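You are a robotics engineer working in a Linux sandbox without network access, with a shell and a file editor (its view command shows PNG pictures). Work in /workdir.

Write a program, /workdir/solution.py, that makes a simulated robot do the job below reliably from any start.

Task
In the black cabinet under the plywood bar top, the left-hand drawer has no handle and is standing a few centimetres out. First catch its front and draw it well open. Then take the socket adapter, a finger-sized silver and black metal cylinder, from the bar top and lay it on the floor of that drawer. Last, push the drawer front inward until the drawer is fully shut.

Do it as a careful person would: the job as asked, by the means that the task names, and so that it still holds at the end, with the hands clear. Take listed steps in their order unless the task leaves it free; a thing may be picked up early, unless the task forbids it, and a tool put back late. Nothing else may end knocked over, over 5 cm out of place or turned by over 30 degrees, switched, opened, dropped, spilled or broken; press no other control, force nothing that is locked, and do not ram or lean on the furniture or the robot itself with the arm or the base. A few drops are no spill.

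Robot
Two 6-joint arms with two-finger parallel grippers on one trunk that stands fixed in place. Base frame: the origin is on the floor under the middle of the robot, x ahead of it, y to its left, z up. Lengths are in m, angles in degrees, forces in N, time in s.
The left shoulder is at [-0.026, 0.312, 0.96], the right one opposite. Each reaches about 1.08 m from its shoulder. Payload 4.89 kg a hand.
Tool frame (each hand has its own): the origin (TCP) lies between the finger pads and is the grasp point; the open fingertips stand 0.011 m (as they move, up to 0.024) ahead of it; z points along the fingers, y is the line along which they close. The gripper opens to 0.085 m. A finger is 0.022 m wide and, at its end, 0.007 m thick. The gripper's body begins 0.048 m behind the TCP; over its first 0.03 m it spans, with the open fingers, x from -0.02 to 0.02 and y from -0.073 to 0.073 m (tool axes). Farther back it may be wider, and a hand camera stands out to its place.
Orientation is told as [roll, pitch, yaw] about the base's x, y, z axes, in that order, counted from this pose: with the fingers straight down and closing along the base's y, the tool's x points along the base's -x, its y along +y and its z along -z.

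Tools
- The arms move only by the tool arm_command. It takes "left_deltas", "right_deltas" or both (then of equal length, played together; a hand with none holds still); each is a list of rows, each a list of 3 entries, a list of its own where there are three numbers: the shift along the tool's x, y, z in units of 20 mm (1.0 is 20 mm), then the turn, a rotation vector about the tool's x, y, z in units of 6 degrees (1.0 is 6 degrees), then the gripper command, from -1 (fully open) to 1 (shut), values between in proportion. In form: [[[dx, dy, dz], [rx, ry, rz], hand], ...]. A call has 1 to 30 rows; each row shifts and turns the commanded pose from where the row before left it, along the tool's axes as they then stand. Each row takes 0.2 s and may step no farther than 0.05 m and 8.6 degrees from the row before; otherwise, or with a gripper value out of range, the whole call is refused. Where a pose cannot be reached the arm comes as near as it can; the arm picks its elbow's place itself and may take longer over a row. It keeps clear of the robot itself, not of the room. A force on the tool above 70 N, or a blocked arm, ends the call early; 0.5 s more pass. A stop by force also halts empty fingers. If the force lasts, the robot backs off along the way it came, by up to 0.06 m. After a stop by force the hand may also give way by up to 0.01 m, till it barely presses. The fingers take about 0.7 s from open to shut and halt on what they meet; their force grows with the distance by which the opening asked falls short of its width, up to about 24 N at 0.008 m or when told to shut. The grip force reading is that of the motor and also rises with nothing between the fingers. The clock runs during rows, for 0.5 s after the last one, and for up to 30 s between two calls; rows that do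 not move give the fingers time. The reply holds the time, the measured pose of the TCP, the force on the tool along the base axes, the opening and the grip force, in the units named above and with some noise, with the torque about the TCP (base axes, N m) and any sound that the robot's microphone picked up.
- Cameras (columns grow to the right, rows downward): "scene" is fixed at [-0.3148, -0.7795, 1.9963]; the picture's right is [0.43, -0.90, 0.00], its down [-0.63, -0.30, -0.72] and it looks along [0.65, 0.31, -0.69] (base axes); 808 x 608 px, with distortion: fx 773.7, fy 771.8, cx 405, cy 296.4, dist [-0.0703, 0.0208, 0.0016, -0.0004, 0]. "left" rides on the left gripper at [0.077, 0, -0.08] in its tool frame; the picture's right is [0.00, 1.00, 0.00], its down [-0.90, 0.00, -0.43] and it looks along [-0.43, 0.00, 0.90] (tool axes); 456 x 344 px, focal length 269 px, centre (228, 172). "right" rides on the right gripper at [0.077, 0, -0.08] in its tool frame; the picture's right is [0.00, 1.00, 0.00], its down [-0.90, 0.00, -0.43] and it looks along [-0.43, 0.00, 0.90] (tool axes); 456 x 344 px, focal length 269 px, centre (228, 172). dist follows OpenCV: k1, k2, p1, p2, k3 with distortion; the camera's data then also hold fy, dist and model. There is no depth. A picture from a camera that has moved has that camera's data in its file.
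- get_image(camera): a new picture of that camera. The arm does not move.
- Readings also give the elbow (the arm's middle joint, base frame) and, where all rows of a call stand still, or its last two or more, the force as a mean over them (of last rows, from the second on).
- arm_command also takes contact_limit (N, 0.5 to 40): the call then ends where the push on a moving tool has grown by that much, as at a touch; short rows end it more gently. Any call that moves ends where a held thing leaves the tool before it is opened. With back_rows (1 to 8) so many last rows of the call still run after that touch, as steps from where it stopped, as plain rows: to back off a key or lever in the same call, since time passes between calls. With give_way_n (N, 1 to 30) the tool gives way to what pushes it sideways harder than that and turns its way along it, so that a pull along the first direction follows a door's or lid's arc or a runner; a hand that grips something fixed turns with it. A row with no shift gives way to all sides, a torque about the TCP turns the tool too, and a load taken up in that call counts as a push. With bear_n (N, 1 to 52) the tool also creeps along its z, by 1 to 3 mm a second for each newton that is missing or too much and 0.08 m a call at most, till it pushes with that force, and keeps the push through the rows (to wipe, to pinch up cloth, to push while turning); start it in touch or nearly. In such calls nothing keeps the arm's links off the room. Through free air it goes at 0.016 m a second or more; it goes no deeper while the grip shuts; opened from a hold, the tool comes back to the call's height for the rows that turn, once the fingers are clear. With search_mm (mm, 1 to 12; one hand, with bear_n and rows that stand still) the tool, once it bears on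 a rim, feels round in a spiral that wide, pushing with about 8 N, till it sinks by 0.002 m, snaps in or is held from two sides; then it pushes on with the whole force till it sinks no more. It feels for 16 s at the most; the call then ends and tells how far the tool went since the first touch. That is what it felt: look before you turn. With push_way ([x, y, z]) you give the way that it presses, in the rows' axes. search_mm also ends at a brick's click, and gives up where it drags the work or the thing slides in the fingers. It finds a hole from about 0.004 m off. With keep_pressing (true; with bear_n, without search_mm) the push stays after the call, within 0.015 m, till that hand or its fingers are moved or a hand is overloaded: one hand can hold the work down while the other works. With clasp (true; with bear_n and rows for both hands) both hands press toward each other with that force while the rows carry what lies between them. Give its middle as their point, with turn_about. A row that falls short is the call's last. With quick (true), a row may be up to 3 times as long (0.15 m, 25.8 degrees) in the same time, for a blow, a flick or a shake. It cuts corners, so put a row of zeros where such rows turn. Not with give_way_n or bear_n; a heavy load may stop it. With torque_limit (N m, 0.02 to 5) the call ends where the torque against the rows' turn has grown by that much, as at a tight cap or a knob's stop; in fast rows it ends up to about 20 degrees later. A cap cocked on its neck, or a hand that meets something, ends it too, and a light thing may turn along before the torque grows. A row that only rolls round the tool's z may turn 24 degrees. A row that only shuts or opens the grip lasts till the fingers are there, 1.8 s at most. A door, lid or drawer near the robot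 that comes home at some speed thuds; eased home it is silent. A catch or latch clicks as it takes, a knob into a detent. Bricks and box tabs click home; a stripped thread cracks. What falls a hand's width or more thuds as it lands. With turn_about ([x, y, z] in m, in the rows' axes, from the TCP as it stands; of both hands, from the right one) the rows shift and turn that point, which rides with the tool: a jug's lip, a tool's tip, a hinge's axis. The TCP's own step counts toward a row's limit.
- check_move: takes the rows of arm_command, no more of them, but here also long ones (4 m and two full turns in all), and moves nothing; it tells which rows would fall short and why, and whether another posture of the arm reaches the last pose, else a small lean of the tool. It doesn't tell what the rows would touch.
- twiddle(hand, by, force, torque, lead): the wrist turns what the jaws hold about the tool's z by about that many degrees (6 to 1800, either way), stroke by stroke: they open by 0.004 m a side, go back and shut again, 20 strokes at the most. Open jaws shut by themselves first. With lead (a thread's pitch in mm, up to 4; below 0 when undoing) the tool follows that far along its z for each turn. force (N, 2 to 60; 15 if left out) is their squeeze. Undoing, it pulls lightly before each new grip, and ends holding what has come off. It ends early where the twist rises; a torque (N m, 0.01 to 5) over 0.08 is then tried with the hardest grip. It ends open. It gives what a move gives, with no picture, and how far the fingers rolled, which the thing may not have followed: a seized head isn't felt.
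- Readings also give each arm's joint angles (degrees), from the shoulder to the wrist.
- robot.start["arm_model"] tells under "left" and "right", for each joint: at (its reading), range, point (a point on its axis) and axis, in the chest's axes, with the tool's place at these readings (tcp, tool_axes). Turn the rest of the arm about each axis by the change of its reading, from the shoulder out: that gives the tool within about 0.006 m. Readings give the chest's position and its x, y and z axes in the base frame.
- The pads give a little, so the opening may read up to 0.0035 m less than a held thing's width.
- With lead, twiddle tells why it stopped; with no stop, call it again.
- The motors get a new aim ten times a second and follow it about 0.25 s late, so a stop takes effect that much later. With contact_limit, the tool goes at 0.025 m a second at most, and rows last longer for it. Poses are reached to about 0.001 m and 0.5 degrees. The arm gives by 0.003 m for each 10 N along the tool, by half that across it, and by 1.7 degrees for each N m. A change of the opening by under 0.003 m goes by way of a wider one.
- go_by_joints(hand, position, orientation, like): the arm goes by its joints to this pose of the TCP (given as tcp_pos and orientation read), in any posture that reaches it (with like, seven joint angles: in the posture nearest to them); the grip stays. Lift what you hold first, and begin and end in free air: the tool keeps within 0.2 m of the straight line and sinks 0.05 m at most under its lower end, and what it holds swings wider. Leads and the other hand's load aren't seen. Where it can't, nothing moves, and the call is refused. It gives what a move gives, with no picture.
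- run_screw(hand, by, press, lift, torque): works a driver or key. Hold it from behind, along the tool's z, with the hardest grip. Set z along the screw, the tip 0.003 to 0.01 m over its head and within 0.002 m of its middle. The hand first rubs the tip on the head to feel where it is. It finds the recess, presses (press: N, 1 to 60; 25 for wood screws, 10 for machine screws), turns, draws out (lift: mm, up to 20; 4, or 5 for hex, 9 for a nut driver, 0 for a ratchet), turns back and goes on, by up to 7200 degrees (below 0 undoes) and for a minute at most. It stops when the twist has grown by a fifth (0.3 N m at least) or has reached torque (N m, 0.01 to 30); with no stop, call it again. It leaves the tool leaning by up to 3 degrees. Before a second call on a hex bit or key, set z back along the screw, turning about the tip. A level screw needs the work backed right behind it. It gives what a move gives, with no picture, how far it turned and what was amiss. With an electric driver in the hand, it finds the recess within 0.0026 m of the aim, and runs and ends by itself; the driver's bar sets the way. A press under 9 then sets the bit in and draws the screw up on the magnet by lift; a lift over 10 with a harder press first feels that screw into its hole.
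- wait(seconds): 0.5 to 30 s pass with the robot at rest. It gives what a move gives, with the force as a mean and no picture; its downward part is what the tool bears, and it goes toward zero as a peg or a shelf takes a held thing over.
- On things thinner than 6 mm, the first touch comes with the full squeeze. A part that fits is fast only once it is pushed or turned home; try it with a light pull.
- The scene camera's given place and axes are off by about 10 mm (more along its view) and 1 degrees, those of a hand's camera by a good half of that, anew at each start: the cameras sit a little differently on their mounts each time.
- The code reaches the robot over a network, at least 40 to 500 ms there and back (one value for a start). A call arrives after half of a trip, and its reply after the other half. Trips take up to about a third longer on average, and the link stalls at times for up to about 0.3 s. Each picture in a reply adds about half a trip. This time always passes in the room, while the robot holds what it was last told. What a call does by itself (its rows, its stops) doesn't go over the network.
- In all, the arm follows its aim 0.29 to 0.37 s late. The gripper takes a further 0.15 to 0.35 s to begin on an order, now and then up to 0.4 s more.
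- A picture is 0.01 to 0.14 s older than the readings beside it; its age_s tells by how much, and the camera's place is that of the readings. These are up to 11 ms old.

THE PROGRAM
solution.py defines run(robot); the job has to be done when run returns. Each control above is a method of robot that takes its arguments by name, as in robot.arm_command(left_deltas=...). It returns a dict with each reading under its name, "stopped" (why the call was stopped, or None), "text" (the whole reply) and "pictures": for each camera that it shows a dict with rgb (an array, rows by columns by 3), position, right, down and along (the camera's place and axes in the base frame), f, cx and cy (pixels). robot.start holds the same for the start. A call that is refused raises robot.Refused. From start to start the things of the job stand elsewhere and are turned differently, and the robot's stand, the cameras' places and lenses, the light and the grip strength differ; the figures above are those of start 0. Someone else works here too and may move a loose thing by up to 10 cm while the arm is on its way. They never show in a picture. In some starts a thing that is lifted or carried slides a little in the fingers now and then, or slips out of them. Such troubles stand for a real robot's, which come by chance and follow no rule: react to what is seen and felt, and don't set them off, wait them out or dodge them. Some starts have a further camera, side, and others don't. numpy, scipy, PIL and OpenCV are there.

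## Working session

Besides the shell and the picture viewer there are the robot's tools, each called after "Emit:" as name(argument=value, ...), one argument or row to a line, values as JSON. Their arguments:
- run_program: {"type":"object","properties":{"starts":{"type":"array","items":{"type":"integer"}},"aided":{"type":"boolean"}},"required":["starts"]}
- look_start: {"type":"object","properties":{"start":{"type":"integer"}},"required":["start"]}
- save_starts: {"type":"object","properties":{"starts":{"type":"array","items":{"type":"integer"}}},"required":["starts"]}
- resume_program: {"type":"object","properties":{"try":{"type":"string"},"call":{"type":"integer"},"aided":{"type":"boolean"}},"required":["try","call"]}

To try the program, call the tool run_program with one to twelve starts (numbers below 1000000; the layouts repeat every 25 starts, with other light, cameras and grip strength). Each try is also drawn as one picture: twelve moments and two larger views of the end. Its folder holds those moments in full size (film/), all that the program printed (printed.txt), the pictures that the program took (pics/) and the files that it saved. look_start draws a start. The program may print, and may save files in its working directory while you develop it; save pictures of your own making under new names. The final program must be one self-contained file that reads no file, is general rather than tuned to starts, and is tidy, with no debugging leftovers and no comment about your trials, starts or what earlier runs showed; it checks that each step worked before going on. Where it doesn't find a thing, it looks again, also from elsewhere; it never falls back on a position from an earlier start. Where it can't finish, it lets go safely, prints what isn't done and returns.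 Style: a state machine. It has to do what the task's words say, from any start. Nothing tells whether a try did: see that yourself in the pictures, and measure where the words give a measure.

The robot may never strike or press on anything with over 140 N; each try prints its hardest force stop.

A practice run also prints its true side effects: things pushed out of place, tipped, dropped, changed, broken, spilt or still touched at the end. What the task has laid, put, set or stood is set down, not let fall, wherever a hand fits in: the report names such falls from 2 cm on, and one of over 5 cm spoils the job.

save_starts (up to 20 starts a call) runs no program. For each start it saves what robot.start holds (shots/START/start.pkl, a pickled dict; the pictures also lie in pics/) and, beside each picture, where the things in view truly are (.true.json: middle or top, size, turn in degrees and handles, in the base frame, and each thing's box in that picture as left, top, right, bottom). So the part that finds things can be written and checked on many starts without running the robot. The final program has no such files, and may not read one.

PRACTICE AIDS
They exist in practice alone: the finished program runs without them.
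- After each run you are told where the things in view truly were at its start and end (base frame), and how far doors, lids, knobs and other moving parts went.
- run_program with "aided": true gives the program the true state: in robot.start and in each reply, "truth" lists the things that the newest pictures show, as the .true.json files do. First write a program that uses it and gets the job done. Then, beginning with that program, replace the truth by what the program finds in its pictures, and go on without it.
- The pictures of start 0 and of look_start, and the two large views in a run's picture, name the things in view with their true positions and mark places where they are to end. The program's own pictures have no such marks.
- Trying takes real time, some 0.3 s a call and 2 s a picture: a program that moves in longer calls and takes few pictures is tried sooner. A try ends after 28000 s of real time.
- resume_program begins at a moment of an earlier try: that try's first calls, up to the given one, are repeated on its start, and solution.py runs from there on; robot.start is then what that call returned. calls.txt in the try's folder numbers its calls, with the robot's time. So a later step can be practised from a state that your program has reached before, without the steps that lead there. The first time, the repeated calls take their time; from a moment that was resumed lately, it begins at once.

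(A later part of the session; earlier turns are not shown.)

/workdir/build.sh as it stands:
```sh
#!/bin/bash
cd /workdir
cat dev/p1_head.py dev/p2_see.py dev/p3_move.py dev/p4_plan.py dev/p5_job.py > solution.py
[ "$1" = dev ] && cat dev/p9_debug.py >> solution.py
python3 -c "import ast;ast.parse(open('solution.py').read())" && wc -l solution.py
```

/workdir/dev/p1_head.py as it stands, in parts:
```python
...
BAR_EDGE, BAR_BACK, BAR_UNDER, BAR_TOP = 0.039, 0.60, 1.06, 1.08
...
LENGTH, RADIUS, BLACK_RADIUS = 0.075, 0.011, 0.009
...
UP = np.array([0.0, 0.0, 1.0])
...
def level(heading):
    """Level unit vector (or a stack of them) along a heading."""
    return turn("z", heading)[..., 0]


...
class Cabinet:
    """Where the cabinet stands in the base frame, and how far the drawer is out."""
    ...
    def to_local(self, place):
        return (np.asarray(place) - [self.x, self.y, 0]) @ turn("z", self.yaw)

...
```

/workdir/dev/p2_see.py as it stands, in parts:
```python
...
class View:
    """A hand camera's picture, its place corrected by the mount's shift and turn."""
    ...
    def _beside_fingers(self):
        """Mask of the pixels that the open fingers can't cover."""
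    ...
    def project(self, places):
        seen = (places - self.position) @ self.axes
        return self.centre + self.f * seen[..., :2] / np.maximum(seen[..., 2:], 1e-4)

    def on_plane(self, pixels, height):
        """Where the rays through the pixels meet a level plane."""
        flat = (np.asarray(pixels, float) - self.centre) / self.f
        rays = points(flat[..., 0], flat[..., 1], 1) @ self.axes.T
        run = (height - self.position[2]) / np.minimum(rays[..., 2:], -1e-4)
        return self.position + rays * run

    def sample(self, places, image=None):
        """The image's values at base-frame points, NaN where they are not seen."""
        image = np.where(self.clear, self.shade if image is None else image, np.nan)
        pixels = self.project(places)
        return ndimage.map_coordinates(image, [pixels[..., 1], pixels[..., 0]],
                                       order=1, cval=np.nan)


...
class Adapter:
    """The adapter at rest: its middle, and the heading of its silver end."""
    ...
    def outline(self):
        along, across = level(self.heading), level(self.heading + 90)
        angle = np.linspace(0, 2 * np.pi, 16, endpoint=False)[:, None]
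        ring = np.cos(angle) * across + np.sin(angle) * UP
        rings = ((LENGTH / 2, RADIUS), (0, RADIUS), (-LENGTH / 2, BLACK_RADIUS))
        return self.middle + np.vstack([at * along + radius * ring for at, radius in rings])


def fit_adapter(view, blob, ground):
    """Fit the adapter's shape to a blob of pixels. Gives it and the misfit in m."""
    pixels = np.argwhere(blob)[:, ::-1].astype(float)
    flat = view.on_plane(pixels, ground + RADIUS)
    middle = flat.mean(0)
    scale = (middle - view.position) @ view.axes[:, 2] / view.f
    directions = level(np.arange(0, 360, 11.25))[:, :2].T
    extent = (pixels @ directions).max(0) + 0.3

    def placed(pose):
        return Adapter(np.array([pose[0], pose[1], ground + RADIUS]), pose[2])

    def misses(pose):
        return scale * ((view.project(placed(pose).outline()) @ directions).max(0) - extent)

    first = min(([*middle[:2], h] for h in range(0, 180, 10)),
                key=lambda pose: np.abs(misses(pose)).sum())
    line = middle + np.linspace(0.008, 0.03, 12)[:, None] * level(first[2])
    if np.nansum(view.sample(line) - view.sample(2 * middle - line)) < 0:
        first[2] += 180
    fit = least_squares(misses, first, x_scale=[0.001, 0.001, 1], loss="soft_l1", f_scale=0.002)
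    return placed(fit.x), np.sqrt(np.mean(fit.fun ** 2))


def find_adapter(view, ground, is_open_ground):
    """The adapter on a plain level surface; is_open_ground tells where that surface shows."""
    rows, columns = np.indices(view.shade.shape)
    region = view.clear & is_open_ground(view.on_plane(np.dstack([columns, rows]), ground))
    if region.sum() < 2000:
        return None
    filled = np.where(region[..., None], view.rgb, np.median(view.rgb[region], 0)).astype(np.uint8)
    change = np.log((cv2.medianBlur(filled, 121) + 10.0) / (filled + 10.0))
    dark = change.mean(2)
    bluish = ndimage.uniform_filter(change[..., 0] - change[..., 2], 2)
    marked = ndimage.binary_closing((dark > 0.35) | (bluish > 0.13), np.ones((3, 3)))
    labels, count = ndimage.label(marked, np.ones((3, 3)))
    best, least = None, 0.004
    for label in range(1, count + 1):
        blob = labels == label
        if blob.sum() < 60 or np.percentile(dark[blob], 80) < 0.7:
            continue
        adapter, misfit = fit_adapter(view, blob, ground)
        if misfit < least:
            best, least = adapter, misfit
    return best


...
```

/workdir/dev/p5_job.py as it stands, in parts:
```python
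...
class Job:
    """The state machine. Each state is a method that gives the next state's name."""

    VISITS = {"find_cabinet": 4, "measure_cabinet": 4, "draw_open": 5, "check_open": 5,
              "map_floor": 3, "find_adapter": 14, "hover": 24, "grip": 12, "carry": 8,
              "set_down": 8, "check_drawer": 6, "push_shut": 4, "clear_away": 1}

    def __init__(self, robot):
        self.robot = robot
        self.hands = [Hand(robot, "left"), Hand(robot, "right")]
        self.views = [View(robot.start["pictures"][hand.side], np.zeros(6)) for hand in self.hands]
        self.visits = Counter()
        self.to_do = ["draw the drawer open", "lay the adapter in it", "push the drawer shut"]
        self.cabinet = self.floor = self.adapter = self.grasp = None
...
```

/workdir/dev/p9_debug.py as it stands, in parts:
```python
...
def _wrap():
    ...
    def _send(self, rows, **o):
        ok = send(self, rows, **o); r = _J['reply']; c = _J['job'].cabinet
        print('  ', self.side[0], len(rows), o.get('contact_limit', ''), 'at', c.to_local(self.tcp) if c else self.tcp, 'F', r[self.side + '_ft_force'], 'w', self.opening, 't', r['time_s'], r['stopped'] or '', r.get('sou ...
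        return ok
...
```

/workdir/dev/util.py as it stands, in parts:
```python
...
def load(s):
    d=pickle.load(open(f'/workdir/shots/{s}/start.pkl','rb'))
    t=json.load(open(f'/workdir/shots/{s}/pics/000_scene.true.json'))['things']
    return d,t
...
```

View /workdir/pics/m.png

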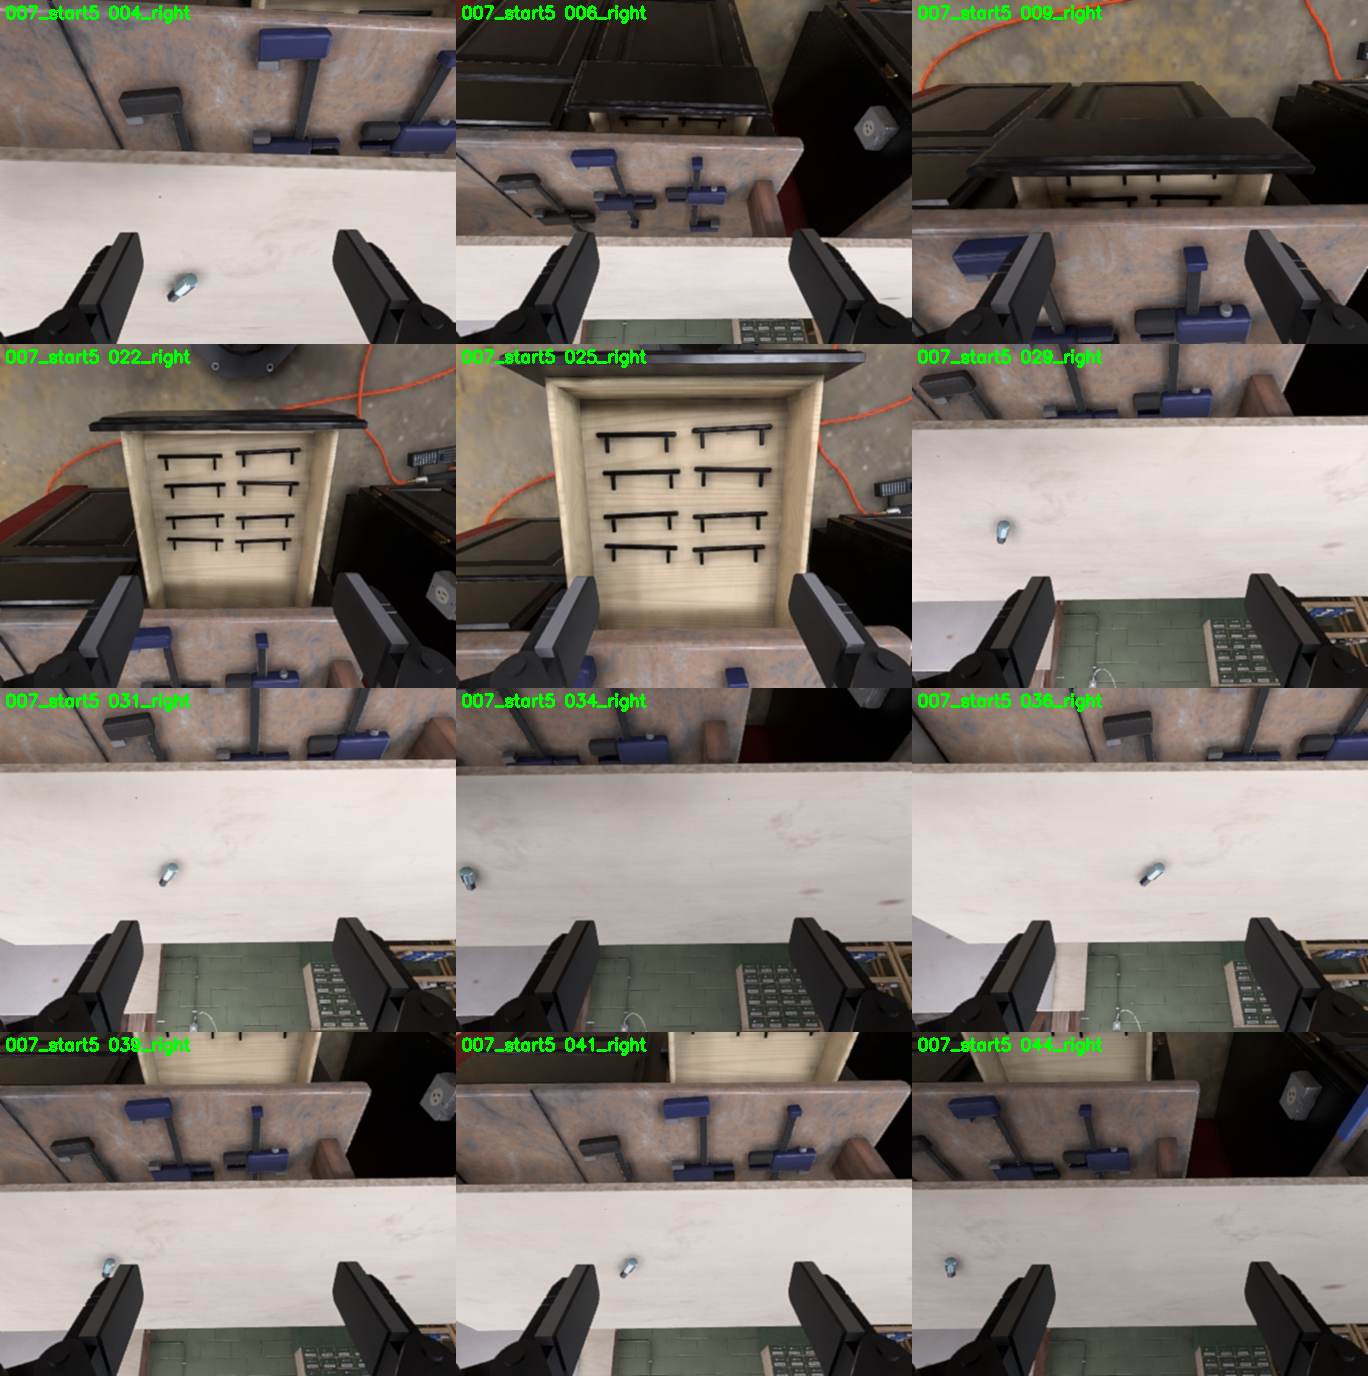

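```bash
cd /workdir && cat > dev/vv.py <<'EOF'
import sys,time,pickle,glob;sys.path.insert(0,'/workdir/dev')
exec(''.join(open(f'/workdir/dev/{p}.py').read() for p in ('p1_head','p2_see','p3_move','p4_plan')))
np.set_printoptions(precision=4,suppress=True,linewidth=180)
def views(run):
    out=[]
    for d in pickle.load(open(f'/workdir/runs/{run}/views.pkl','rb')):
        v=View.__new__(View);v.__dict__.update(d);v.shade=np.log(v.rgb.mean(2)+15).astype(np.float32);v.clear=v._beside_fingers()
        v.cab=Cabinet(**d['cab']) if d['cab'] else None;out.append(v)
    return out
def onbar(c):
    def f(p): x=c.to_local(p)[...,0];return (x>BAR_EDGE+0.008)&(x<BAR_BACK)
    return f
def crop(v,p,r=40,s=4,img=None):
    u,w=np.int32(v.project(np.array(p)));im=np.pad(v.rgb if img is None else img,((r+200,r+200),(r+200,r+200),(0,0)))
    u=np.clip(u,-190,640);w=np.clip(w,-190,530)
    return cv2.resize(im[w+200:w+200+2*r,u+200:u+200+2*r,::-1],None,fx=s,fy=s,interpolation=cv2.INTER_NEAREST)
EOF
cat > dev/t4.py <<'EOF'
exec(open('dev/vv.py').read())
V=views('007_start5');P=np.array([0.951,-0.343,1.091]);ims=[];ms=[]
for i in (5,6,8,10):
    view=V[i];ground=BAR_TOP
    rows, columns = np.indices(view.shade.shape)
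    region = view.clear & onbar(view.cab)(view.on_plane(np.dstack([columns, rows]), ground))
    filled = np.where(region[..., None], view.rgb, np.median(view.rgb[region], 0)).astype(np.uint8)
    change = np.log((cv2.medianBlur(filled, 121) + 10.0) / (filled + 10.0))
    dark = change.mean(2)
    bluish = ndimage.uniform_filter(change[..., 0] - change[..., 2], 2)
    marked = ndimage.binary_closing((dark > 0.35) | (bluish > 0.13), np.ones((3, 3)))
    labels, count = ndimage.label(marked, np.ones((3, 3)))
    for l in range(1,count+1):
        b=labels==l
        if b.sum()>40: print(i,b.sum(),np.percentile(dark[b],[50,80,95]),fit_adapter(view,b,ground))
    ims.append(crop(view,P,30,5));ms.append(crop(view,P,30,5,np.dstack([marked*255,np.clip(dark*300,0,255),np.clip(bluish*900,0,255)]).astype(np.uint8)))
cv2.imwrite('pics/z.png',np.vstack([np.hstack(ims),np.hstack(ms)]))
EOF
python3 dev/t4.py
```

```text
5 249 [0.3841 0.5759 0.6957] (Adapter(middle=array([ 0.9499, -0.3438,  1.091 ]), heading=np.float64(331.7238896369033)), np.float64(0.0016765388240035173))
6 228 [0.3909 0.5584 0.7427] (Adapter(middle=array([ 0.9509, -0.3439,  1.091 ]), heading=np.float64(334.1380412466011)), np.float64(0.0019143816088544431))
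8 286 [0.4541 0.5413 1.244 ] (Adapter(middle=array([ 0.9548, -0.3449,  1.091 ]), heading=np.float64(153.7199651050243)), np.float64(0.0017632000910119655))
10 169 [0.437  0.5651 0.8313] (Adapter(middle=array([ 0.9511, -0.3442,  1.091 ]), heading=np.float64(334.73168646438603)), np.float64(0.0020273336814638607))
```

View /workdir/pics/z.png

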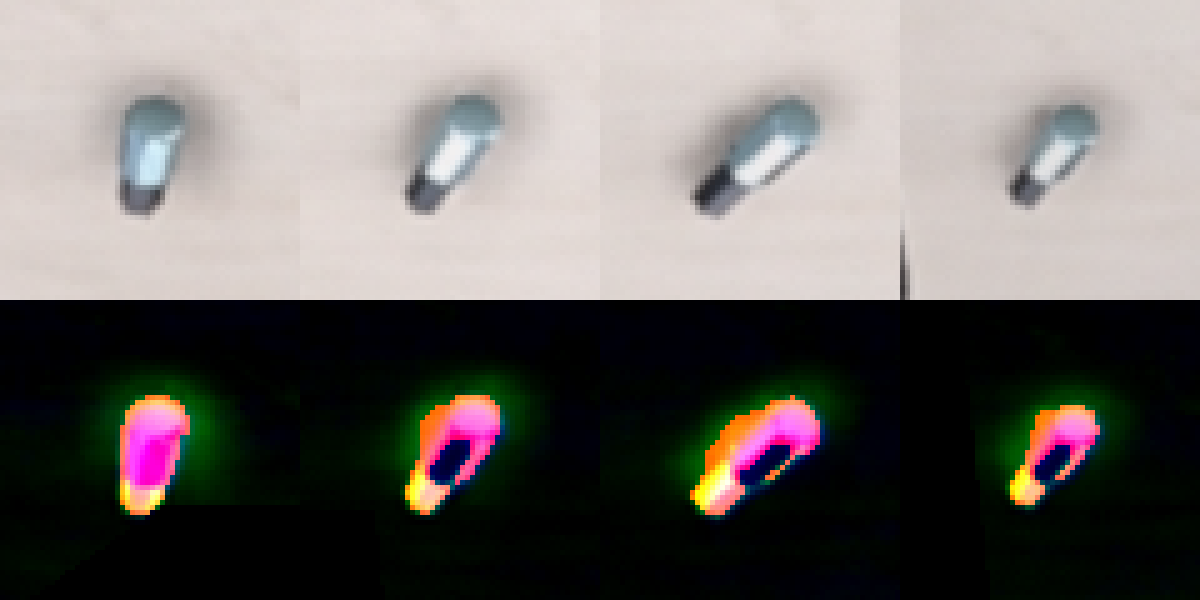

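```bash
cd /workdir && cat > dev/t4.py <<'EOF'
exec(open('dev/vv.py').read())
from util import loadpic
V=views('007_start3');P=np.array([0.941,0.237,1.091]);ims=[]
def draw(v,a,r,s):
    im=crop(v,a.middle,r,s);u=np.int32(v.project(a.middle))
    for t in (-LENGTH/2,-0.02,-0.01,0,LENGTH/2):
        q=(v.project(a.middle+t*level(a.heading)+RADIUS*UP)-u+r+0.5)*s
        cv2.circle(im,tuple(np.int32(q)),2,(0,0,255),-1)
    h=cv2.convexHull(np.float32((v.project(a.outline())-u+r+0.5)*s));cv2.polylines(im,[np.int32(h)],True,(0,255,0),1)
    return im
a=Adapter(P,-132)
ims=[draw(V[6],a,70,5),draw(V[7],Adapter(np.array([0.7342,0.088,0.733]),91),35,10)]
cv2.imwrite('pics/z.png',np.hstack(ims))
EOF
python3 dev/t4.py; grep -n "find_adapter A" runs/007_start3/printed.txt
```

```text
39:    find_adapter Adapter(middle=array([0.9417, 0.2393, 1.091 ]), heading=np.float64(45.70772309309049)) 0.1s
43:    find_adapter Adapter(middle=array([0.9415, 0.2395, 1.091 ]), heading=np.float64(50.541359983287066)) 0.1s
64:    find_adapter Adapter(middle=array([0.7342, 0.088 , 0.733 ]), heading=np.float64(91.202506115947)) 0.1s
```

View /workdir/pics/z.png

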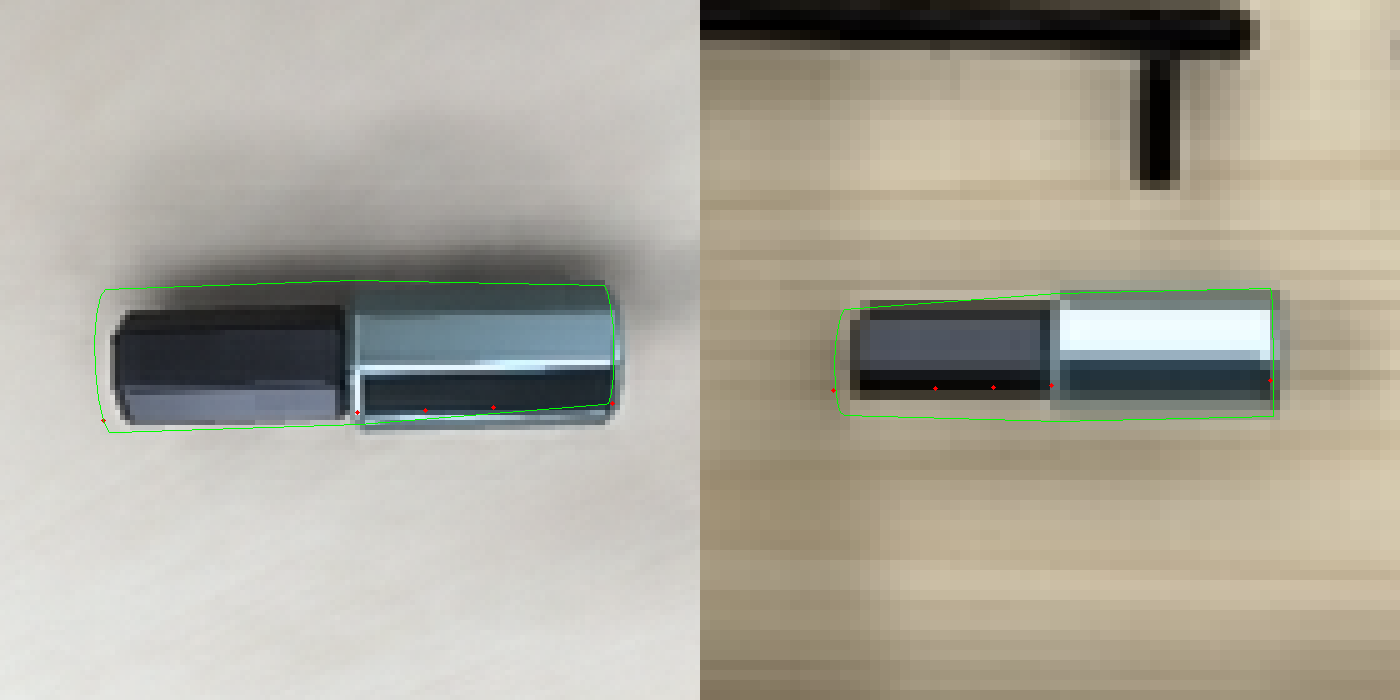

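```bash
cd /workdir && python3 - <<'EOF'
s=open('dev/p2_see.py').read()
s=s.replace("np.percentile(dark[blob], 80) < 0.7","np.percentile(dark[blob], 95) < 0.55")
s=s.replace("""    line = middle + np.linspace(0.008, 0.03, 12)[:, None] * level(first[2])
    if np.nansum(view.sample(line) - view.sample(2 * middle - line)) < 0:
""","""    line = np.linspace(0.015, 0.033, 12)[:, None] * level(first[2])
    top = middle + 0.008 * UP
    if np.nansum(view.sample(top + line) - view.sample(top - line)) < 0:
""")
open('dev/p2_see.py','w').write(s)
s=open('dev/p9_debug.py').read()
s=s.replace("_J = {}\n","_J = {}\n_log = open('log.txt', 'w')\n_print = print\ndef print(*a):\n    if str(a[0]).startswith(('Done', 'Stopped')): _print(*a)\n    _log.write(' '.join(map(str, a)).replace('np.float64', '') + '\\n'); _log.flush()\n")
s=s.replace("r['stopped'] or ''","(r['stopped'] or '')[:110]")
open('dev/p9_debug.py','w').write(s)
s=open('dev/p5_job.py').read()
s=s.replace('"check_drawer": 6','"check_drawer": 2')
open('dev/p5_job.py','w').write(s)
EOF
./build.sh dev
```

```text
973 solution.py
```

Emit:
run_program(
  starts=[0,4,5,6,8,17,18,20],
)

```text
start 0: the program ran to its end; ended at 140 s after 52 calls; force stops 0; side effects: none; picture: runs/008_start0/film.png
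truly, at the start (base frame, m): far black cabinet left drawer middle [0.75, -0.561, 0.749], slid to 0.06 (shut 0.0, open 0.36); socket adapter middle [0.709, -0.698, 1.091], turned -30.0 degrees; far black cabinet left drawer floor top [0.77, -0.583, 0.722], turned -135.0 degrees
truly, at the end (base frame, m): far black cabinet left drawer middle [0.792, -0.603, 0.749], slid to -0.0 (shut 0.0, open 0.36)
truly, parts that move: far black cabinet left drawer slides from 0 (shut) to 360 (open) mm: 60 at the start, -0 to 349 on the way, -0 at the end; bar clamp jaw slides from -80 (shut) to 100 (open) mm: 0 at the start, 0 to 0 on the way, 0 at the end; bar clamp trigger slides from 0 (shut) to 10 (open) mm: -0 at the start, -0 to -0 on the way, -0 at the end; bar clamp release button slides from 0 (shut) to 4 (open) mm: -0 at the start, -0 to -0 on the way, -0 at the end; far black cabinet left door turns from 0 (shut) to 105 (open) degrees: 0 at the start, 0 to 0 on the way, 0 at the end
Done: the adapter lies in the drawer, and the drawer is shut.

start 4: the program ran to its end; ended at 420 s after 192 calls; force stops 0; side effects: socket driver is still touched; picture: runs/008_start4/film.png
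truly, at the start (base frame, m): far black cabinet left drawer middle [0.977, 0.134, 0.749], slid to 0.06 (shut 0.0, open 0.36); socket adapter middle [0.99, 0.035, 1.091], turned 33.0 degrees; far black cabinet left drawer floor top [1.007, 0.132, 0.722], turned -90.0 degrees
truly, at the end (base frame, m): far black cabinet left drawer middle [0.688, 0.134, 0.749], slid to 0.3484 (shut 0.0, open 0.36); socket adapter middle [1.001, -0.06, 1.09], turned -1.0 degrees; far black cabinet left drawer floor top [0.719, 0.132, 0.722], turned -90.0 degrees; bar clamp jaw middle [1.017, -0.057, 0.927], slid to 0.0 (shut -0.08, open 0.1); bar clamp trigger middle [0.996, -0.002, 0.927], slid to -0.0 (shut 0.0, open 0.01); bar clamp middle [0.989, -0.075, 0.927], turned -176.0 degrees; bar clamp release button middle [1.047, -0.082, 0.927], slid to -0.0 (shut 0.0, open 0.004); bar clamp trigger middle [0.998, 0.076, 0.927], slid to -0.0 (shut 0.0, open 0.01); bar clamp trigger middle [1.073, -0.167, 0.927], slid to -0.0 (shut 0.0, open 0.01); bar clamp middle [1.071, -0.24, 0.927], turned -172.0 degrees; bar clamp jaw middle [0.978, 0.132, 0.927], slid to 0.0 (shut -0.08, open 0.1); bar clamp jaw middle [1.098, -0.22, 0.927], slid to 0.0 (shut -0.08, open 0.1); bar clamp release button middle [0.948, 0.157, 0.927], slid to -0.0 (shut 0.0, open 0.004); bar clamp middle [1.006, 0.149, 0.927], turned 3.0 degrees; long drill bit middle [0.971, -0.331, 0.917], turned -172.0 degrees; far black cabinet right drawer middle [1.037, -0.304, 0.749], slid to 0.0 (shut 0.0, open 0.36)
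truly, parts that move: far black cabinet left drawer slides from 0 (shut) to 360 (open) mm: 60 at the start, 60 to 348.4 on the way, 348.4 at the end; bar clamp release button slides from 0 (shut) to 4 (open) mm: -0 at the start, -0 to -0 on the way, -0 at the end; bar clamp jaw slides from -80 (shut) to 100 (open) mm: 0 at the start, 0 to 0 on the way, 0 at the end; bar clamp trigger slides from 0 (shut) to 10 (open) mm: -0 at the start, -0 to -0 on the way, -0 at the end; far black cabinet right drawer slides from 0 (shut) to 360 (open) mm: 0 at the start, 0 to 0 on the way, 0 at the end
Stopped: step 'carry' did not succeed. Not done: lay the adapter in it, push the drawer shut.

start 5: the program ran to its end; ended at 140 s after 52 calls; force stops 0; side effects: none; picture: runs/008_start5/film.png
truly, at the start (base frame, m): far black cabinet left drawer middle [0.777, -0.066, 0.749], slid to 0.06 (shut 0.0, open 0.36); socket adapter middle [0.951, -0.343, 1.091], turned -27.0 degrees; far black cabinet left drawer floor top [0.807, -0.067, 0.722], turned -90.0 degrees
truly, at the end (base frame, m): far black cabinet left drawer middle [0.837, -0.066, 0.749], slid to -0.0 (shut 0.0, open 0.36); socket adapter middle [0.981, -0.105, 0.732], turned -89.0 degrees
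truly, parts that move: far black cabinet left drawer slides from 0 (shut) to 360 (open) mm: 60 at the start, -0 to 345.3 on the way, -0 at the end; bar clamp jaw slides from -80 (shut) to 100 (open) mm: 0 at the start, 0 to 0 on the way, 0 at the end; bar clamp trigger slides from 0 (shut) to 10 (open) mm: -0 at the start, -0 to -0 on the way, -0 at the end; bar clamp release button slides from 0 (shut) to 4 (open) mm: -0 at the start, -0 to -0 on the way, -0 at the end; far black cabinet right drawer slides from 0 (shut) to 360 (open) mm: 0 at the start, 0 to 0 on the way, 0 at the end; far black cabinet left door turns from 0 (shut) to 105 (open) degrees: 0 at the start, 0 to 0 on the way, 0 at the end
Done: the adapter lies in the drawer, and the drawer is shut.

start 6: the program ran to its end; ended at 175 s after 68 calls; force stops 0; side effects: none; picture: runs/008_start6/film.png
truly, at the start (base frame, m): far black cabinet left drawer middle [0.827, -0.116, 0.749], slid to 0.06 (shut 0.0, open 0.36); socket adapter middle [1.027, -0.297, 1.091], turned -80.0 degrees; far black cabinet left drawer floor top [0.857, -0.118, 0.722], turned -90.0 degrees
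truly, at the end (base frame, m): far black cabinet left drawer middle [0.887, -0.116, 0.749], slid to -0.0 (shut 0.0, open 0.36)
truly, parts that move: far black cabinet left drawer slides from 0 (shut) to 360 (open) mm: 60 at the start, -0 to 347.5 on the way, -0 at the end; bar clamp jaw slides from -80 (shut) to 100 (open) mm: 0 at the start, 0 to 0 on the way, 0 at the end; bar clamp trigger slides from 0 (shut) to 10 (open) mm: -0 at the start, -0 to -0 on the way, -0 at the end; bar clamp release button slides from 0 (shut) to 4 (open) mm: -0 at the start, -0 to -0 on the way, -0 at the end; far black cabinet right drawer slides from 0 (shut) to 360 (open) mm: 0 at the start, 0 to 0 on the way, 0 at the end; far black cabinet left door turns from 0 (shut) to 105 (open) degrees: 0 at the start, 0 to 0 on the way, 0 at the end
Done: the adapter lies in the drawer, and the drawer is shut.

start 8: the program ran to its end; ended at 164 s after 55 calls; force stops 0; side effects: none; picture: runs/008_start8/film.png
truly, at the start (base frame, m): far black cabinet left drawer middle [0.877, 0.034, 0.749], slid to 0.06 (shut 0.0, open 0.36); socket adapter middle [1.008, -0.107, 1.091], turned 33.0 degrees; far black cabinet left drawer floor top [0.907, 0.032, 0.722], turned -90.0 degrees
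truly, at the end (base frame, m): far black cabinet left drawer middle [0.937, 0.034, 0.749], slid to -0.0 (shut 0.0, open 0.36); socket adapter middle [1.083, -0.042, 0.732], turned 0.0 degrees
truly, parts that move: far black cabinet left drawer slides from 0 (shut) to 360 (open) mm: 60 at the start, -0 to 348 on the way, -0 at the end; bar clamp jaw slides from -80 (shut) to 100 (open) mm: 0 at the start, 0 to 0 on the way, 0 at the end; bar clamp trigger slides from 0 (shut) to 10 (open) mm: -0 at the start, -0 to -0 on the way, -0 at the end; far black cabinet left door turns from 0 (shut) to 105 (open) degrees: 0 at the start, 0 to 0 on the way, 0 at the end; far black cabinet right drawer slides from 0 (shut) to 360 (open) mm: 0 at the start, 0 to 0 on the way, 0 at the end
Done: the adapter lies in the drawer, and the drawer is shut.

start 17: the program ran to its end; ended at 139 s after 54 calls; force stops 0; side effects: none; picture: runs/008_start17/film.png
truly, at the start (base frame, m): far black cabinet left drawer middle [0.877, -0.066, 0.749], slid to 0.06 (shut 0.0, open 0.36); socket adapter middle [1.013, -0.13, 1.091], turned -45.0 degrees; far black cabinet left drawer floor top [0.907, -0.067, 0.722], turned -90.0 degrees
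truly, at the end (base frame, m): far black cabinet left drawer middle [0.937, -0.066, 0.749], slid to -0.0 (shut 0.0, open 0.36); socket adapter middle [1.087, -0.105, 0.732], turned -90.0 degrees
truly, parts that move: far black cabinet left drawer slides from 0 (shut) to 360 (open) mm: 60 at the start, -0 to 347.2 on the way, -0 at the end; bar clamp jaw slides from -80 (shut) to 100 (open) mm: 0 at the start, 0 to 0 on the way, 0 at the end; bar clamp trigger slides from 0 (shut) to 10 (open) mm: -0 at the start, -0 to -0 on the way, -0 at the end; bar clamp release button slides from 0 (shut) to 4 (open) mm: -0 at the start, -0 to -0 on the way, -0 at the end; far black cabinet left door turns from 0 (shut) to 105 (open) degrees: 0 at the start, 0 to 0 on the way, 0 at the end
Done: the adapter lies in the drawer, and the drawer is shut.

start 18: the program ran to its end; ended at 332 s after 171 calls; force stops 0; side effects: socket driver is still touched; picture: runs/008_start18/film.png
truly, at the start (base frame, m): far black cabinet left drawer middle [0.927, 0.134, 0.749], slid to 0.06 (shut 0.0, open 0.36); socket adapter middle [1.03, 0.154, 1.091], turned -133.0 degrees; far black cabinet left drawer floor top [0.957, 0.132, 0.722], turned -90.0 degrees
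truly, at the end (base frame, m): far black cabinet left drawer middle [0.634, 0.134, 0.749], slid to 0.3528 (shut 0.0, open 0.36); socket adapter middle [0.929, 0.332, 1.09], turned -177.0 degrees; far black cabinet left drawer floor top [0.664, 0.132, 0.722], turned -90.0 degrees; bar clamp release button middle [0.898, 0.228, 0.927], slid to -0.0 (shut 0.0, open 0.004); bar clamp jaw middle [0.928, 0.203, 0.927], slid to 0.0 (shut -0.08, open 0.1); bar clamp middle [0.956, 0.22, 0.927], turned 3.0 degrees; bar clamp trigger middle [0.948, 0.147, 0.927], slid to -0.0 (shut 0.0, open 0.01); bar clamp trigger middle [0.946, 0.069, 0.927], slid to -0.0 (shut 0.0, open 0.01); bar clamp jaw middle [0.967, 0.014, 0.927], slid to 0.0 (shut -0.08, open 0.1); bar clamp middle [0.94, -0.003, 0.927], turned -176.0 degrees; drawer pull middle [0.734, 0.21, 0.727], turned -88.0 degrees
truly, parts that move: far black cabinet left drawer slides from 0 (shut) to 360 (open) mm: 60 at the start, 60 to 352.8 on the way, 352.8 at the end; bar clamp release button slides from 0 (shut) to 4 (open) mm: -0 at the start, -0 to -0 on the way, -0 at the end; bar clamp jaw slides from -80 (shut) to 100 (open) mm: 0 at the start, 0 to 0 on the way, 0 at the end; bar clamp trigger slides from 0 (shut) to 10 (open) mm: -0 at the start, -0 to -0 on the way, -0 at the end
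Stopped: step 'carry' did not succeed. Not done: lay the adapter in it, push the drawer shut.

start 20: the program ran to its end; ended at 165 s after 60 calls; force stops 0; side effects: none; picture: runs/008_start20/film.png
truly, at the start (base frame, m): far black cabinet left drawer middle [0.877, 0.134, 0.749], slid to 0.06 (shut 0.0, open 0.36); socket adapter middle [0.932, -0.048, 1.091], turned -70.0 degrees
truly, at the end (base frame, m): far black cabinet left drawer middle [0.937, 0.134, 0.749], slid to -0.0 (shut 0.0, open 0.36); socket adapter middle [1.072, 0.087, 0.732], turned -88.0 degrees
truly, parts that move: far black cabinet left drawer slides from 0 (shut) to 360 (open) mm: 60 at the start, -0 to 352.4 on the way, -0 at the end; bar clamp jaw slides from -80 (shut) to 100 (open) mm: 0 at the start, 0 to 0 on the way, 0 at the end; bar clamp release button slides from 0 (shut) to 4 (open) mm: -0 at the start, -0 to -0 on the way, -0 at the end; bar clamp trigger slides from 0 (shut) to 10 (open) mm: -0 at the start, -0 to -0 on the way, -0 at the end; far black cabinet right drawer slides from 0 (shut) to 360 (open) mm: 0 at the start, 0 to 0 on the way, 0 at the end; far black cabinet left door turns from 0 (shut) to 105 (open) degrees: 0 at the start, 0 to 0 on the way, 0 at the end
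Done: the adapter lies in the drawer, and the drawer is shut.
```

```bash
cd /workdir && for s in 4 18; do echo "#### $s"; sed -n '/== find_adapter/,$p' runs/008_start$s/log.txt | head -62 | cut -c1-250 | sed 's/array//g'; done
```

```text
#### 4
== find_adapter
   l 9  at [-0.1908  0.0013  1.2379] F [0.1, 0.6, 0.0] w 0.0851 t 52.7   ['left hand out of reach, approached as far as the arm can: row 5 (row 5: joint 3 at its end (1 is at the shoulder); short by 0.02 m and 0.0 degrees)']
   l 8  at [-0.0793 -0.0035  1.3284] F [0.7, -0.1, 0.4] w 0.0851 t 55.1   
   view 5
    find_adapter Adapter(middle=([0.988, 0.037, 1.091]), heading=(212.6360748441263)) 0.1s
== hover
   l 18  at [-0.5677  0.3664  1.2988] F [0.3, -0.1, 0.0] w 0.0851 t 60.1   
   r 19  at [-0.0568 -0.2004  1.2022] F [0.0, 0.0, 0.0] w 0.0853 t 64.7   
   view 6
    fit_mount [ 0.0054 -0.003  -0.0059  0.0007  0.0036  0.0018] 0.4s
   r 22  at [ 0.0489 -0.1433  1.1947] F [0.0, 0.3, -0.1] w 0.0853 t 70.3   
   view 7
    find_adapter Adapter(middle=([0.9892, 0.0332, 1.091 ]), heading=(214.53362799189836)) 0.1s
    right 0.022 Hold(point=([0.981 , 0.0276, 1.091 ]), heading=(214.53362799189836), lean=-48) Hold(point=([ 0.9878, -0.0632,  1.091 ]), heading=(207.5123026089697), lean=-48) [ 0.119 -0.2    1.091]
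== grip
   r 6  at [ 0.0777 -0.1327  1.1466] F [0.0, -0.1, -0.3] w 0.0853 t 72.6   
   r 6  at [ 0.0861 -0.1273  1.1303] F [-0.6, 0.2, 0.6] w 0.0853 t 74.5   
   r 12 4 at [ 0.0944 -0.122   1.1155] F [-0.1, 0.1, 1.2] w 0.0853 t 77.0 stopped in row 9 (right hand): the force on the tool changed by as much as was asked; the commanded pose now l  
   r 9  at [ 0.0117 -0.1787  1.2045] F [-0.4, 0.6, -0.7] w 0.0853 t 79.5   
   r 1  at [ 0.0117 -0.1786  1.2043] F [-0.4, -0.1, -0.5] w 0.0853 t 80.5   
   r 2  at [ 0.0117 -0.1786  1.2044] F [-0.2, 0.7, -0.4] w 0.0853 t 81.6   
== hover
   r 4  at [ 0.053  -0.1506  1.1952] F [0.3, 0.1, -0.4] w 0.0853 t 83.5   
   view 8
    find_adapter Adapter(middle=([ 1.0082, -0.0178,  1.091 ]), heading=(5.601805538468191)) 0.1s
    right 0.022 Hold(point=([0.981 , 0.0276, 1.091 ]), heading=(214.53362799189836), lean=-48) Hold(point=([ 0.9878, -0.0632,  1.091 ]), heading=(209.64982578594248), lean=-48) [ 0.119 -0.2    1.091]
== hover
   r 24  at [ 0.0752 -0.1615  1.1958] F [-0.1, -0.1, 0.4] w 0.0853 t 90.2   
   view 9
    find_adapter Adapter(middle=([ 1.0076, -0.016 ,  1.091 ]), heading=(184.3267074418286)) 0.1s
    right 0.022 Hold(point=([ 1.0181, -0.0168,  1.091 ]), heading=(5.601805538468191), lean=54) Hold(point=([ 0.9878, -0.0632,  1.091 ]), heading=(3.8156395403294106), lean=54) [ 0.119 -0.2    1.091]
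== hover
   r 3  at [ 0.0544 -0.1578  1.1947] F [-0.3, -0.2, 0.5] w 0.0853 t 92.4   
   view 10
    find_adapter Adapter(middle=([ 1.0072, -0.016 ,  1.091 ]), heading=(183.47821633415916)) 0.1s
    right 0.022 Hold(point=([ 0.9972, -0.0166,  1.091 ]), heading=(363.47821633415913), lean=54) Hold(point=([ 0.9878, -0.0632,  1.091 ]), heading=(2.0931485733642283), lean=54) [ 0.119 -0.2    1.091]
== grip
   r 6  at [ 0.0848 -0.1562  1.1444] F [0.5, 0.1, 0.3] w 0.0853 t 94.7   
   r 5  at [ 0.0937 -0.1554  1.1295] F [-0.1, -0.2, 0.2] w 0.0853 t 96.4   
   r 12 4 at [ 0.1103 -0.1549  1.1045] F [0.0, -0.5, -0.1] w 0.0853 t 99.5   
   r 1  at [ 0.1103 -0.1548  1.1046] F [0.2, -0.2, 0.5] w 0.0204 t 101.2   
   r 2  at [ 0.1103 -0.1548  1.1046] F [-0.8, -0.9, 0.0] w 0.0204 t 102.3   
== carry
   r 5  at [ 0.094  -0.1552  1.1287] F [0.2, -0.5, -0.5] w 0.0204 t 104.1   
   r 8  at [ 0.0852 -0.2012  1.1292] F [-0.7, 0.4, -0.2] w 0.0204 t 106.4   
== set_down
   r 15 3 at [ 0.0996 -0.2013  1.1047] F [0.5, 0.1, 1.2] w 0.0204 t 110.0 stopped in row 15 (right hand): the force on the tool changed by as much as was asked; the commanded pose now   
   r 1  at [ 0.0996 -0.2013  1.1047] F [0.3, -0.7, -0.1] w 0.0406 t 111.8   
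   r 2  at [ 0.0995 -0.2013  1.1047] F [-0.3, 0.1, 0.4] w 0.0406 t 112.9   
   r 10  at [-0.0243 -0.205   1.1944] F [-0.7, -0.3, 0.1] w 0.0406 t 115.6   
   r 1  at [-0.0242 -0.2051  1.1943] F [0.1, -0.5, -0.3] w 0.0854 t 117.3   
   r 2  at [-0.0242 -0.2051  1.1943] F [-0.3, 0.8, -0.2] w 0.0854 t 118.5   
== find_adapter
   r 6  at [-0.0821 -0.1985  1.3305] F [1.1, 0.2, -1.0] w 0.0854 t 120.4   
   view 11
    find_adapter Adapter(middle=([ 1.0007, -0.0617,  1.091 ]), heading=(180.10473905828056)) 0.1s
== hover
   r 26  at [ 0.0545 -0.2011  1.1955] F [-0.2, 0.0, 0.8] w 0.0854 t 127.1   
   view 12
    find_adapter Adapter(middle=([ 0.9979, -0.063 ,  1.091 ]), heading=(2.661479163914636)) 0.1s
    right 0.022 Hold(point=([ 0.9907, -0.0617,  1.091 ]), heading=(180.10473905828056), lean=-42) Hold(point=([ 0.9878, -0.0632,  1.091 ]), heading=(181.02669691497337), lean=-42) [ 0.119 -0.2    1.091]
== hover
#### 18
== find_adapter
   l 9  at [-0.1896 -0.0008  1.2844] F [-0.4, 0.0, -0.1] w 0.085 t 55.6   ['left hand out of reach, approached as far as the arm can: row 6 (row 6: joint 3 at its end (1 is at the shoulder); short by 0.012 m and 0.0 degrees)']
   l 8  at [-0.0809 -0.0012  1.3309] F [0.0, -0.5, -0.4] w 0.085 t 58.0   
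   view 5
    find_adapter Adapter(middle=([1.0311, 0.1562, 1.091 ]), heading=(224.9591013271118)) 0.1s
== hover
   l 9  at [0.135  0.0088 1.1941] F [0.0, -0.4, 0.3] w 0.085 t 62.6   
   view 6
    find_adapter Adapter(middle=([1.0299, 0.1558, 1.091 ]), heading=(225.43499781456393)) 0.1s
    left 0.022 Hold(point=([1.0229, 0.1487, 1.091 ]), heading=(365.4349978145639), lean=42) Hold(point=([0.938 , 0.3334, 1.091 ]), heading=(14.38087695100609), lean=42) [0.119 0.2   1.091]
== grip
   l 6  at [0.1658 0.0126 1.149 ] F [-0.2, 0.5, 0.6] w 0.085 t 65.1   
   l 6  at [0.1751 0.012  1.1305] F [-0.2, 1.3, 0.7] w 0.085 t 67.2   
   l 12 4 at [0.1899 0.0136 1.1072] F [-0.3, 0.5, -0.2] w 0.085 t 70.4   
   l 1  at [0.1898 0.0135 1.1074] F [0.6, 1.3, 0.7] w 0.0155 t 72.3   
   l 2  at [0.1898 0.0134 1.1074] F [0.6, -0.4, 0.8] w 0.0155 t 73.5   
== carry
   l 5  at [0.1743 0.0121 1.1307] F [0.3, 0.4, -1.3] w 0.0155 t 75.4   
   l 14  at [0.0905 0.1937 1.1318] F [-0.1, -0.3, -0.1] w 0.0155 t 79.0   
== set_down
   l 16 3 at [0.1049 0.1961 1.1076] F [0.1, -0.4, 0.4] w 0.0155 t 82.8 stopped in row 16 (left hand): the force on the tool changed by as much as was asked; the commanded pose now l  
   l 1  at [0.1049 0.1961 1.1076] F [-0.4, 0.1, 0.1] w 0.0396 t 84.5   
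   l 2  at [0.1049 0.1961 1.1076] F [0.3, -0.2, -0.6] w 0.0396 t 85.7   
   l 9  at [0.0266 0.1763 1.1991] F [-0.4, 0.2, 0.3] w 0.0396 t 88.3   
   l 1  at [0.0267 0.1763 1.199 ] F [-0.8, -0.6, -0.3] w 0.0849 t 90.2   
   l 2  at [0.0267 0.1763 1.199 ] F [0.7, -0.2, 0.0] w 0.0849 t 91.4   
== find_adapter
   l 7  at [-0.0809  0.1987  1.3281] F [0.2, -0.2, 0.1] w 0.0849 t 93.9   
   view 7
    find_adapter Adapter(middle=([0.9488, 0.3379, 1.091 ]), heading=(12.582130285450537)) 0.1s
== hover
   l 8  at [0.0939 0.1968 1.1959] F [0.5, 0.1, -0.1] w 0.0849 t 96.9   
   view 8
    find_adapter Adapter(middle=([0.9502, 0.3383, 1.091 ]), heading=(192.15231229068118)) 0.1s
    left 0.022 Hold(point=([0.9586, 0.34  , 1.091 ]), heading=(12.582130285450537), lean=24) Hold(point=([0.938 , 0.3334, 1.091 ]), heading=(12.036598877708006), lean=24) [0.119 0.2   1.091]
== hover
   l 3  at [0.0749 0.1931 1.1984] F [0.4, 0.6, 1.0] w 0.0849 t 99.0   
   view 9
    find_adapter Adapter(middle=([0.9509, 0.338 , 1.091 ]), heading=(192.80337591738578)) 0.1s
    left 0.022 Hold(point=([0.9411, 0.3358, 1.091 ]), heading=(372.8033759173858), lean=24) Hold(point=([0.938 , 0.3334, 1.091 ]), heading=(11.96076719854415), lean=24) [0.119 0.2   1.091]
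== grip
   l 6  at [0.0974 0.1968 1.1483] F [0.0, -0.5, 0.5] w 0.0849 t 101.5   
   l 5  at [0.104  0.1982 1.1325] F [0.0, -0.7, 0.3] w 0.0849 t 103.3   
   l 12 4 at [0.1141 0.2012 1.1073] F [0.2, 0.2, -0.6] w 0.0849 t 106.6   
   l 1  at [0.1144 0.201  1.1075] F [0.1, -0.7, -0.3] w 0.0203 t 108.4   
   l 2  at [0.1144 0.201  1.1075] F [-0.6, -0.3, 0.0] w 0.0203 t 109.7   
== carry
   l 5  at [0.1036 0.1981 1.1326] F [-0.7, -0.7, -1.2] w 0.0203 t 111.5   
   l 8  at [0.1023 0.1961 1.1335] F [0.8, 0.3, -0.1] w 0.0203 t 114.0   
== set_down
   l 15 3 at [0.11   0.1989 1.1074] F [0.6, 0.0, 1.0] w 0.0203 t 117.5 stopped in row 14 (left hand): the force on the tool changed by as much as was asked; the commanded pose now l  
   l 1  at [0.1099 0.1989 1.1074] F [-0.3, 0.7, -0.4] w 0.0403 t 119.0   
   l 2  at [0.1099 0.1989 1.1074] F [-0.6, 0.6, 0.5] w 0.0403 t 120.2   
   l 7  at [0.0696 0.1898 1.1977] F [-0.8, 0.0, -0.5] w 0.0403 t 122.5   
   l 1  at [0.0697 0.1898 1.1976] F [0.1, 0.2, 0.1] w 0.0851 t 124.3   
   l 2  at [0.0697 0.1898 1.1976] F [0.0, -0.7, 0.1] w 0.0851 t 125.6   
== find_adapter
   l 8  at [-0.0792  0.2004  1.3294] F [-0.1, 0.0, 0.0] w 0.0851 t 128.0   
   view 10
    find_adapter Adapter(middle=([0.9441, 0.3365, 1.091 ]), heading=(11.487291711881523)) 0.1s
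== hover
   l 8  at [0.0878 0.1954 1.1966] F [0.3, 0.1, 1.3] w 0.0851 t 131.0   
```

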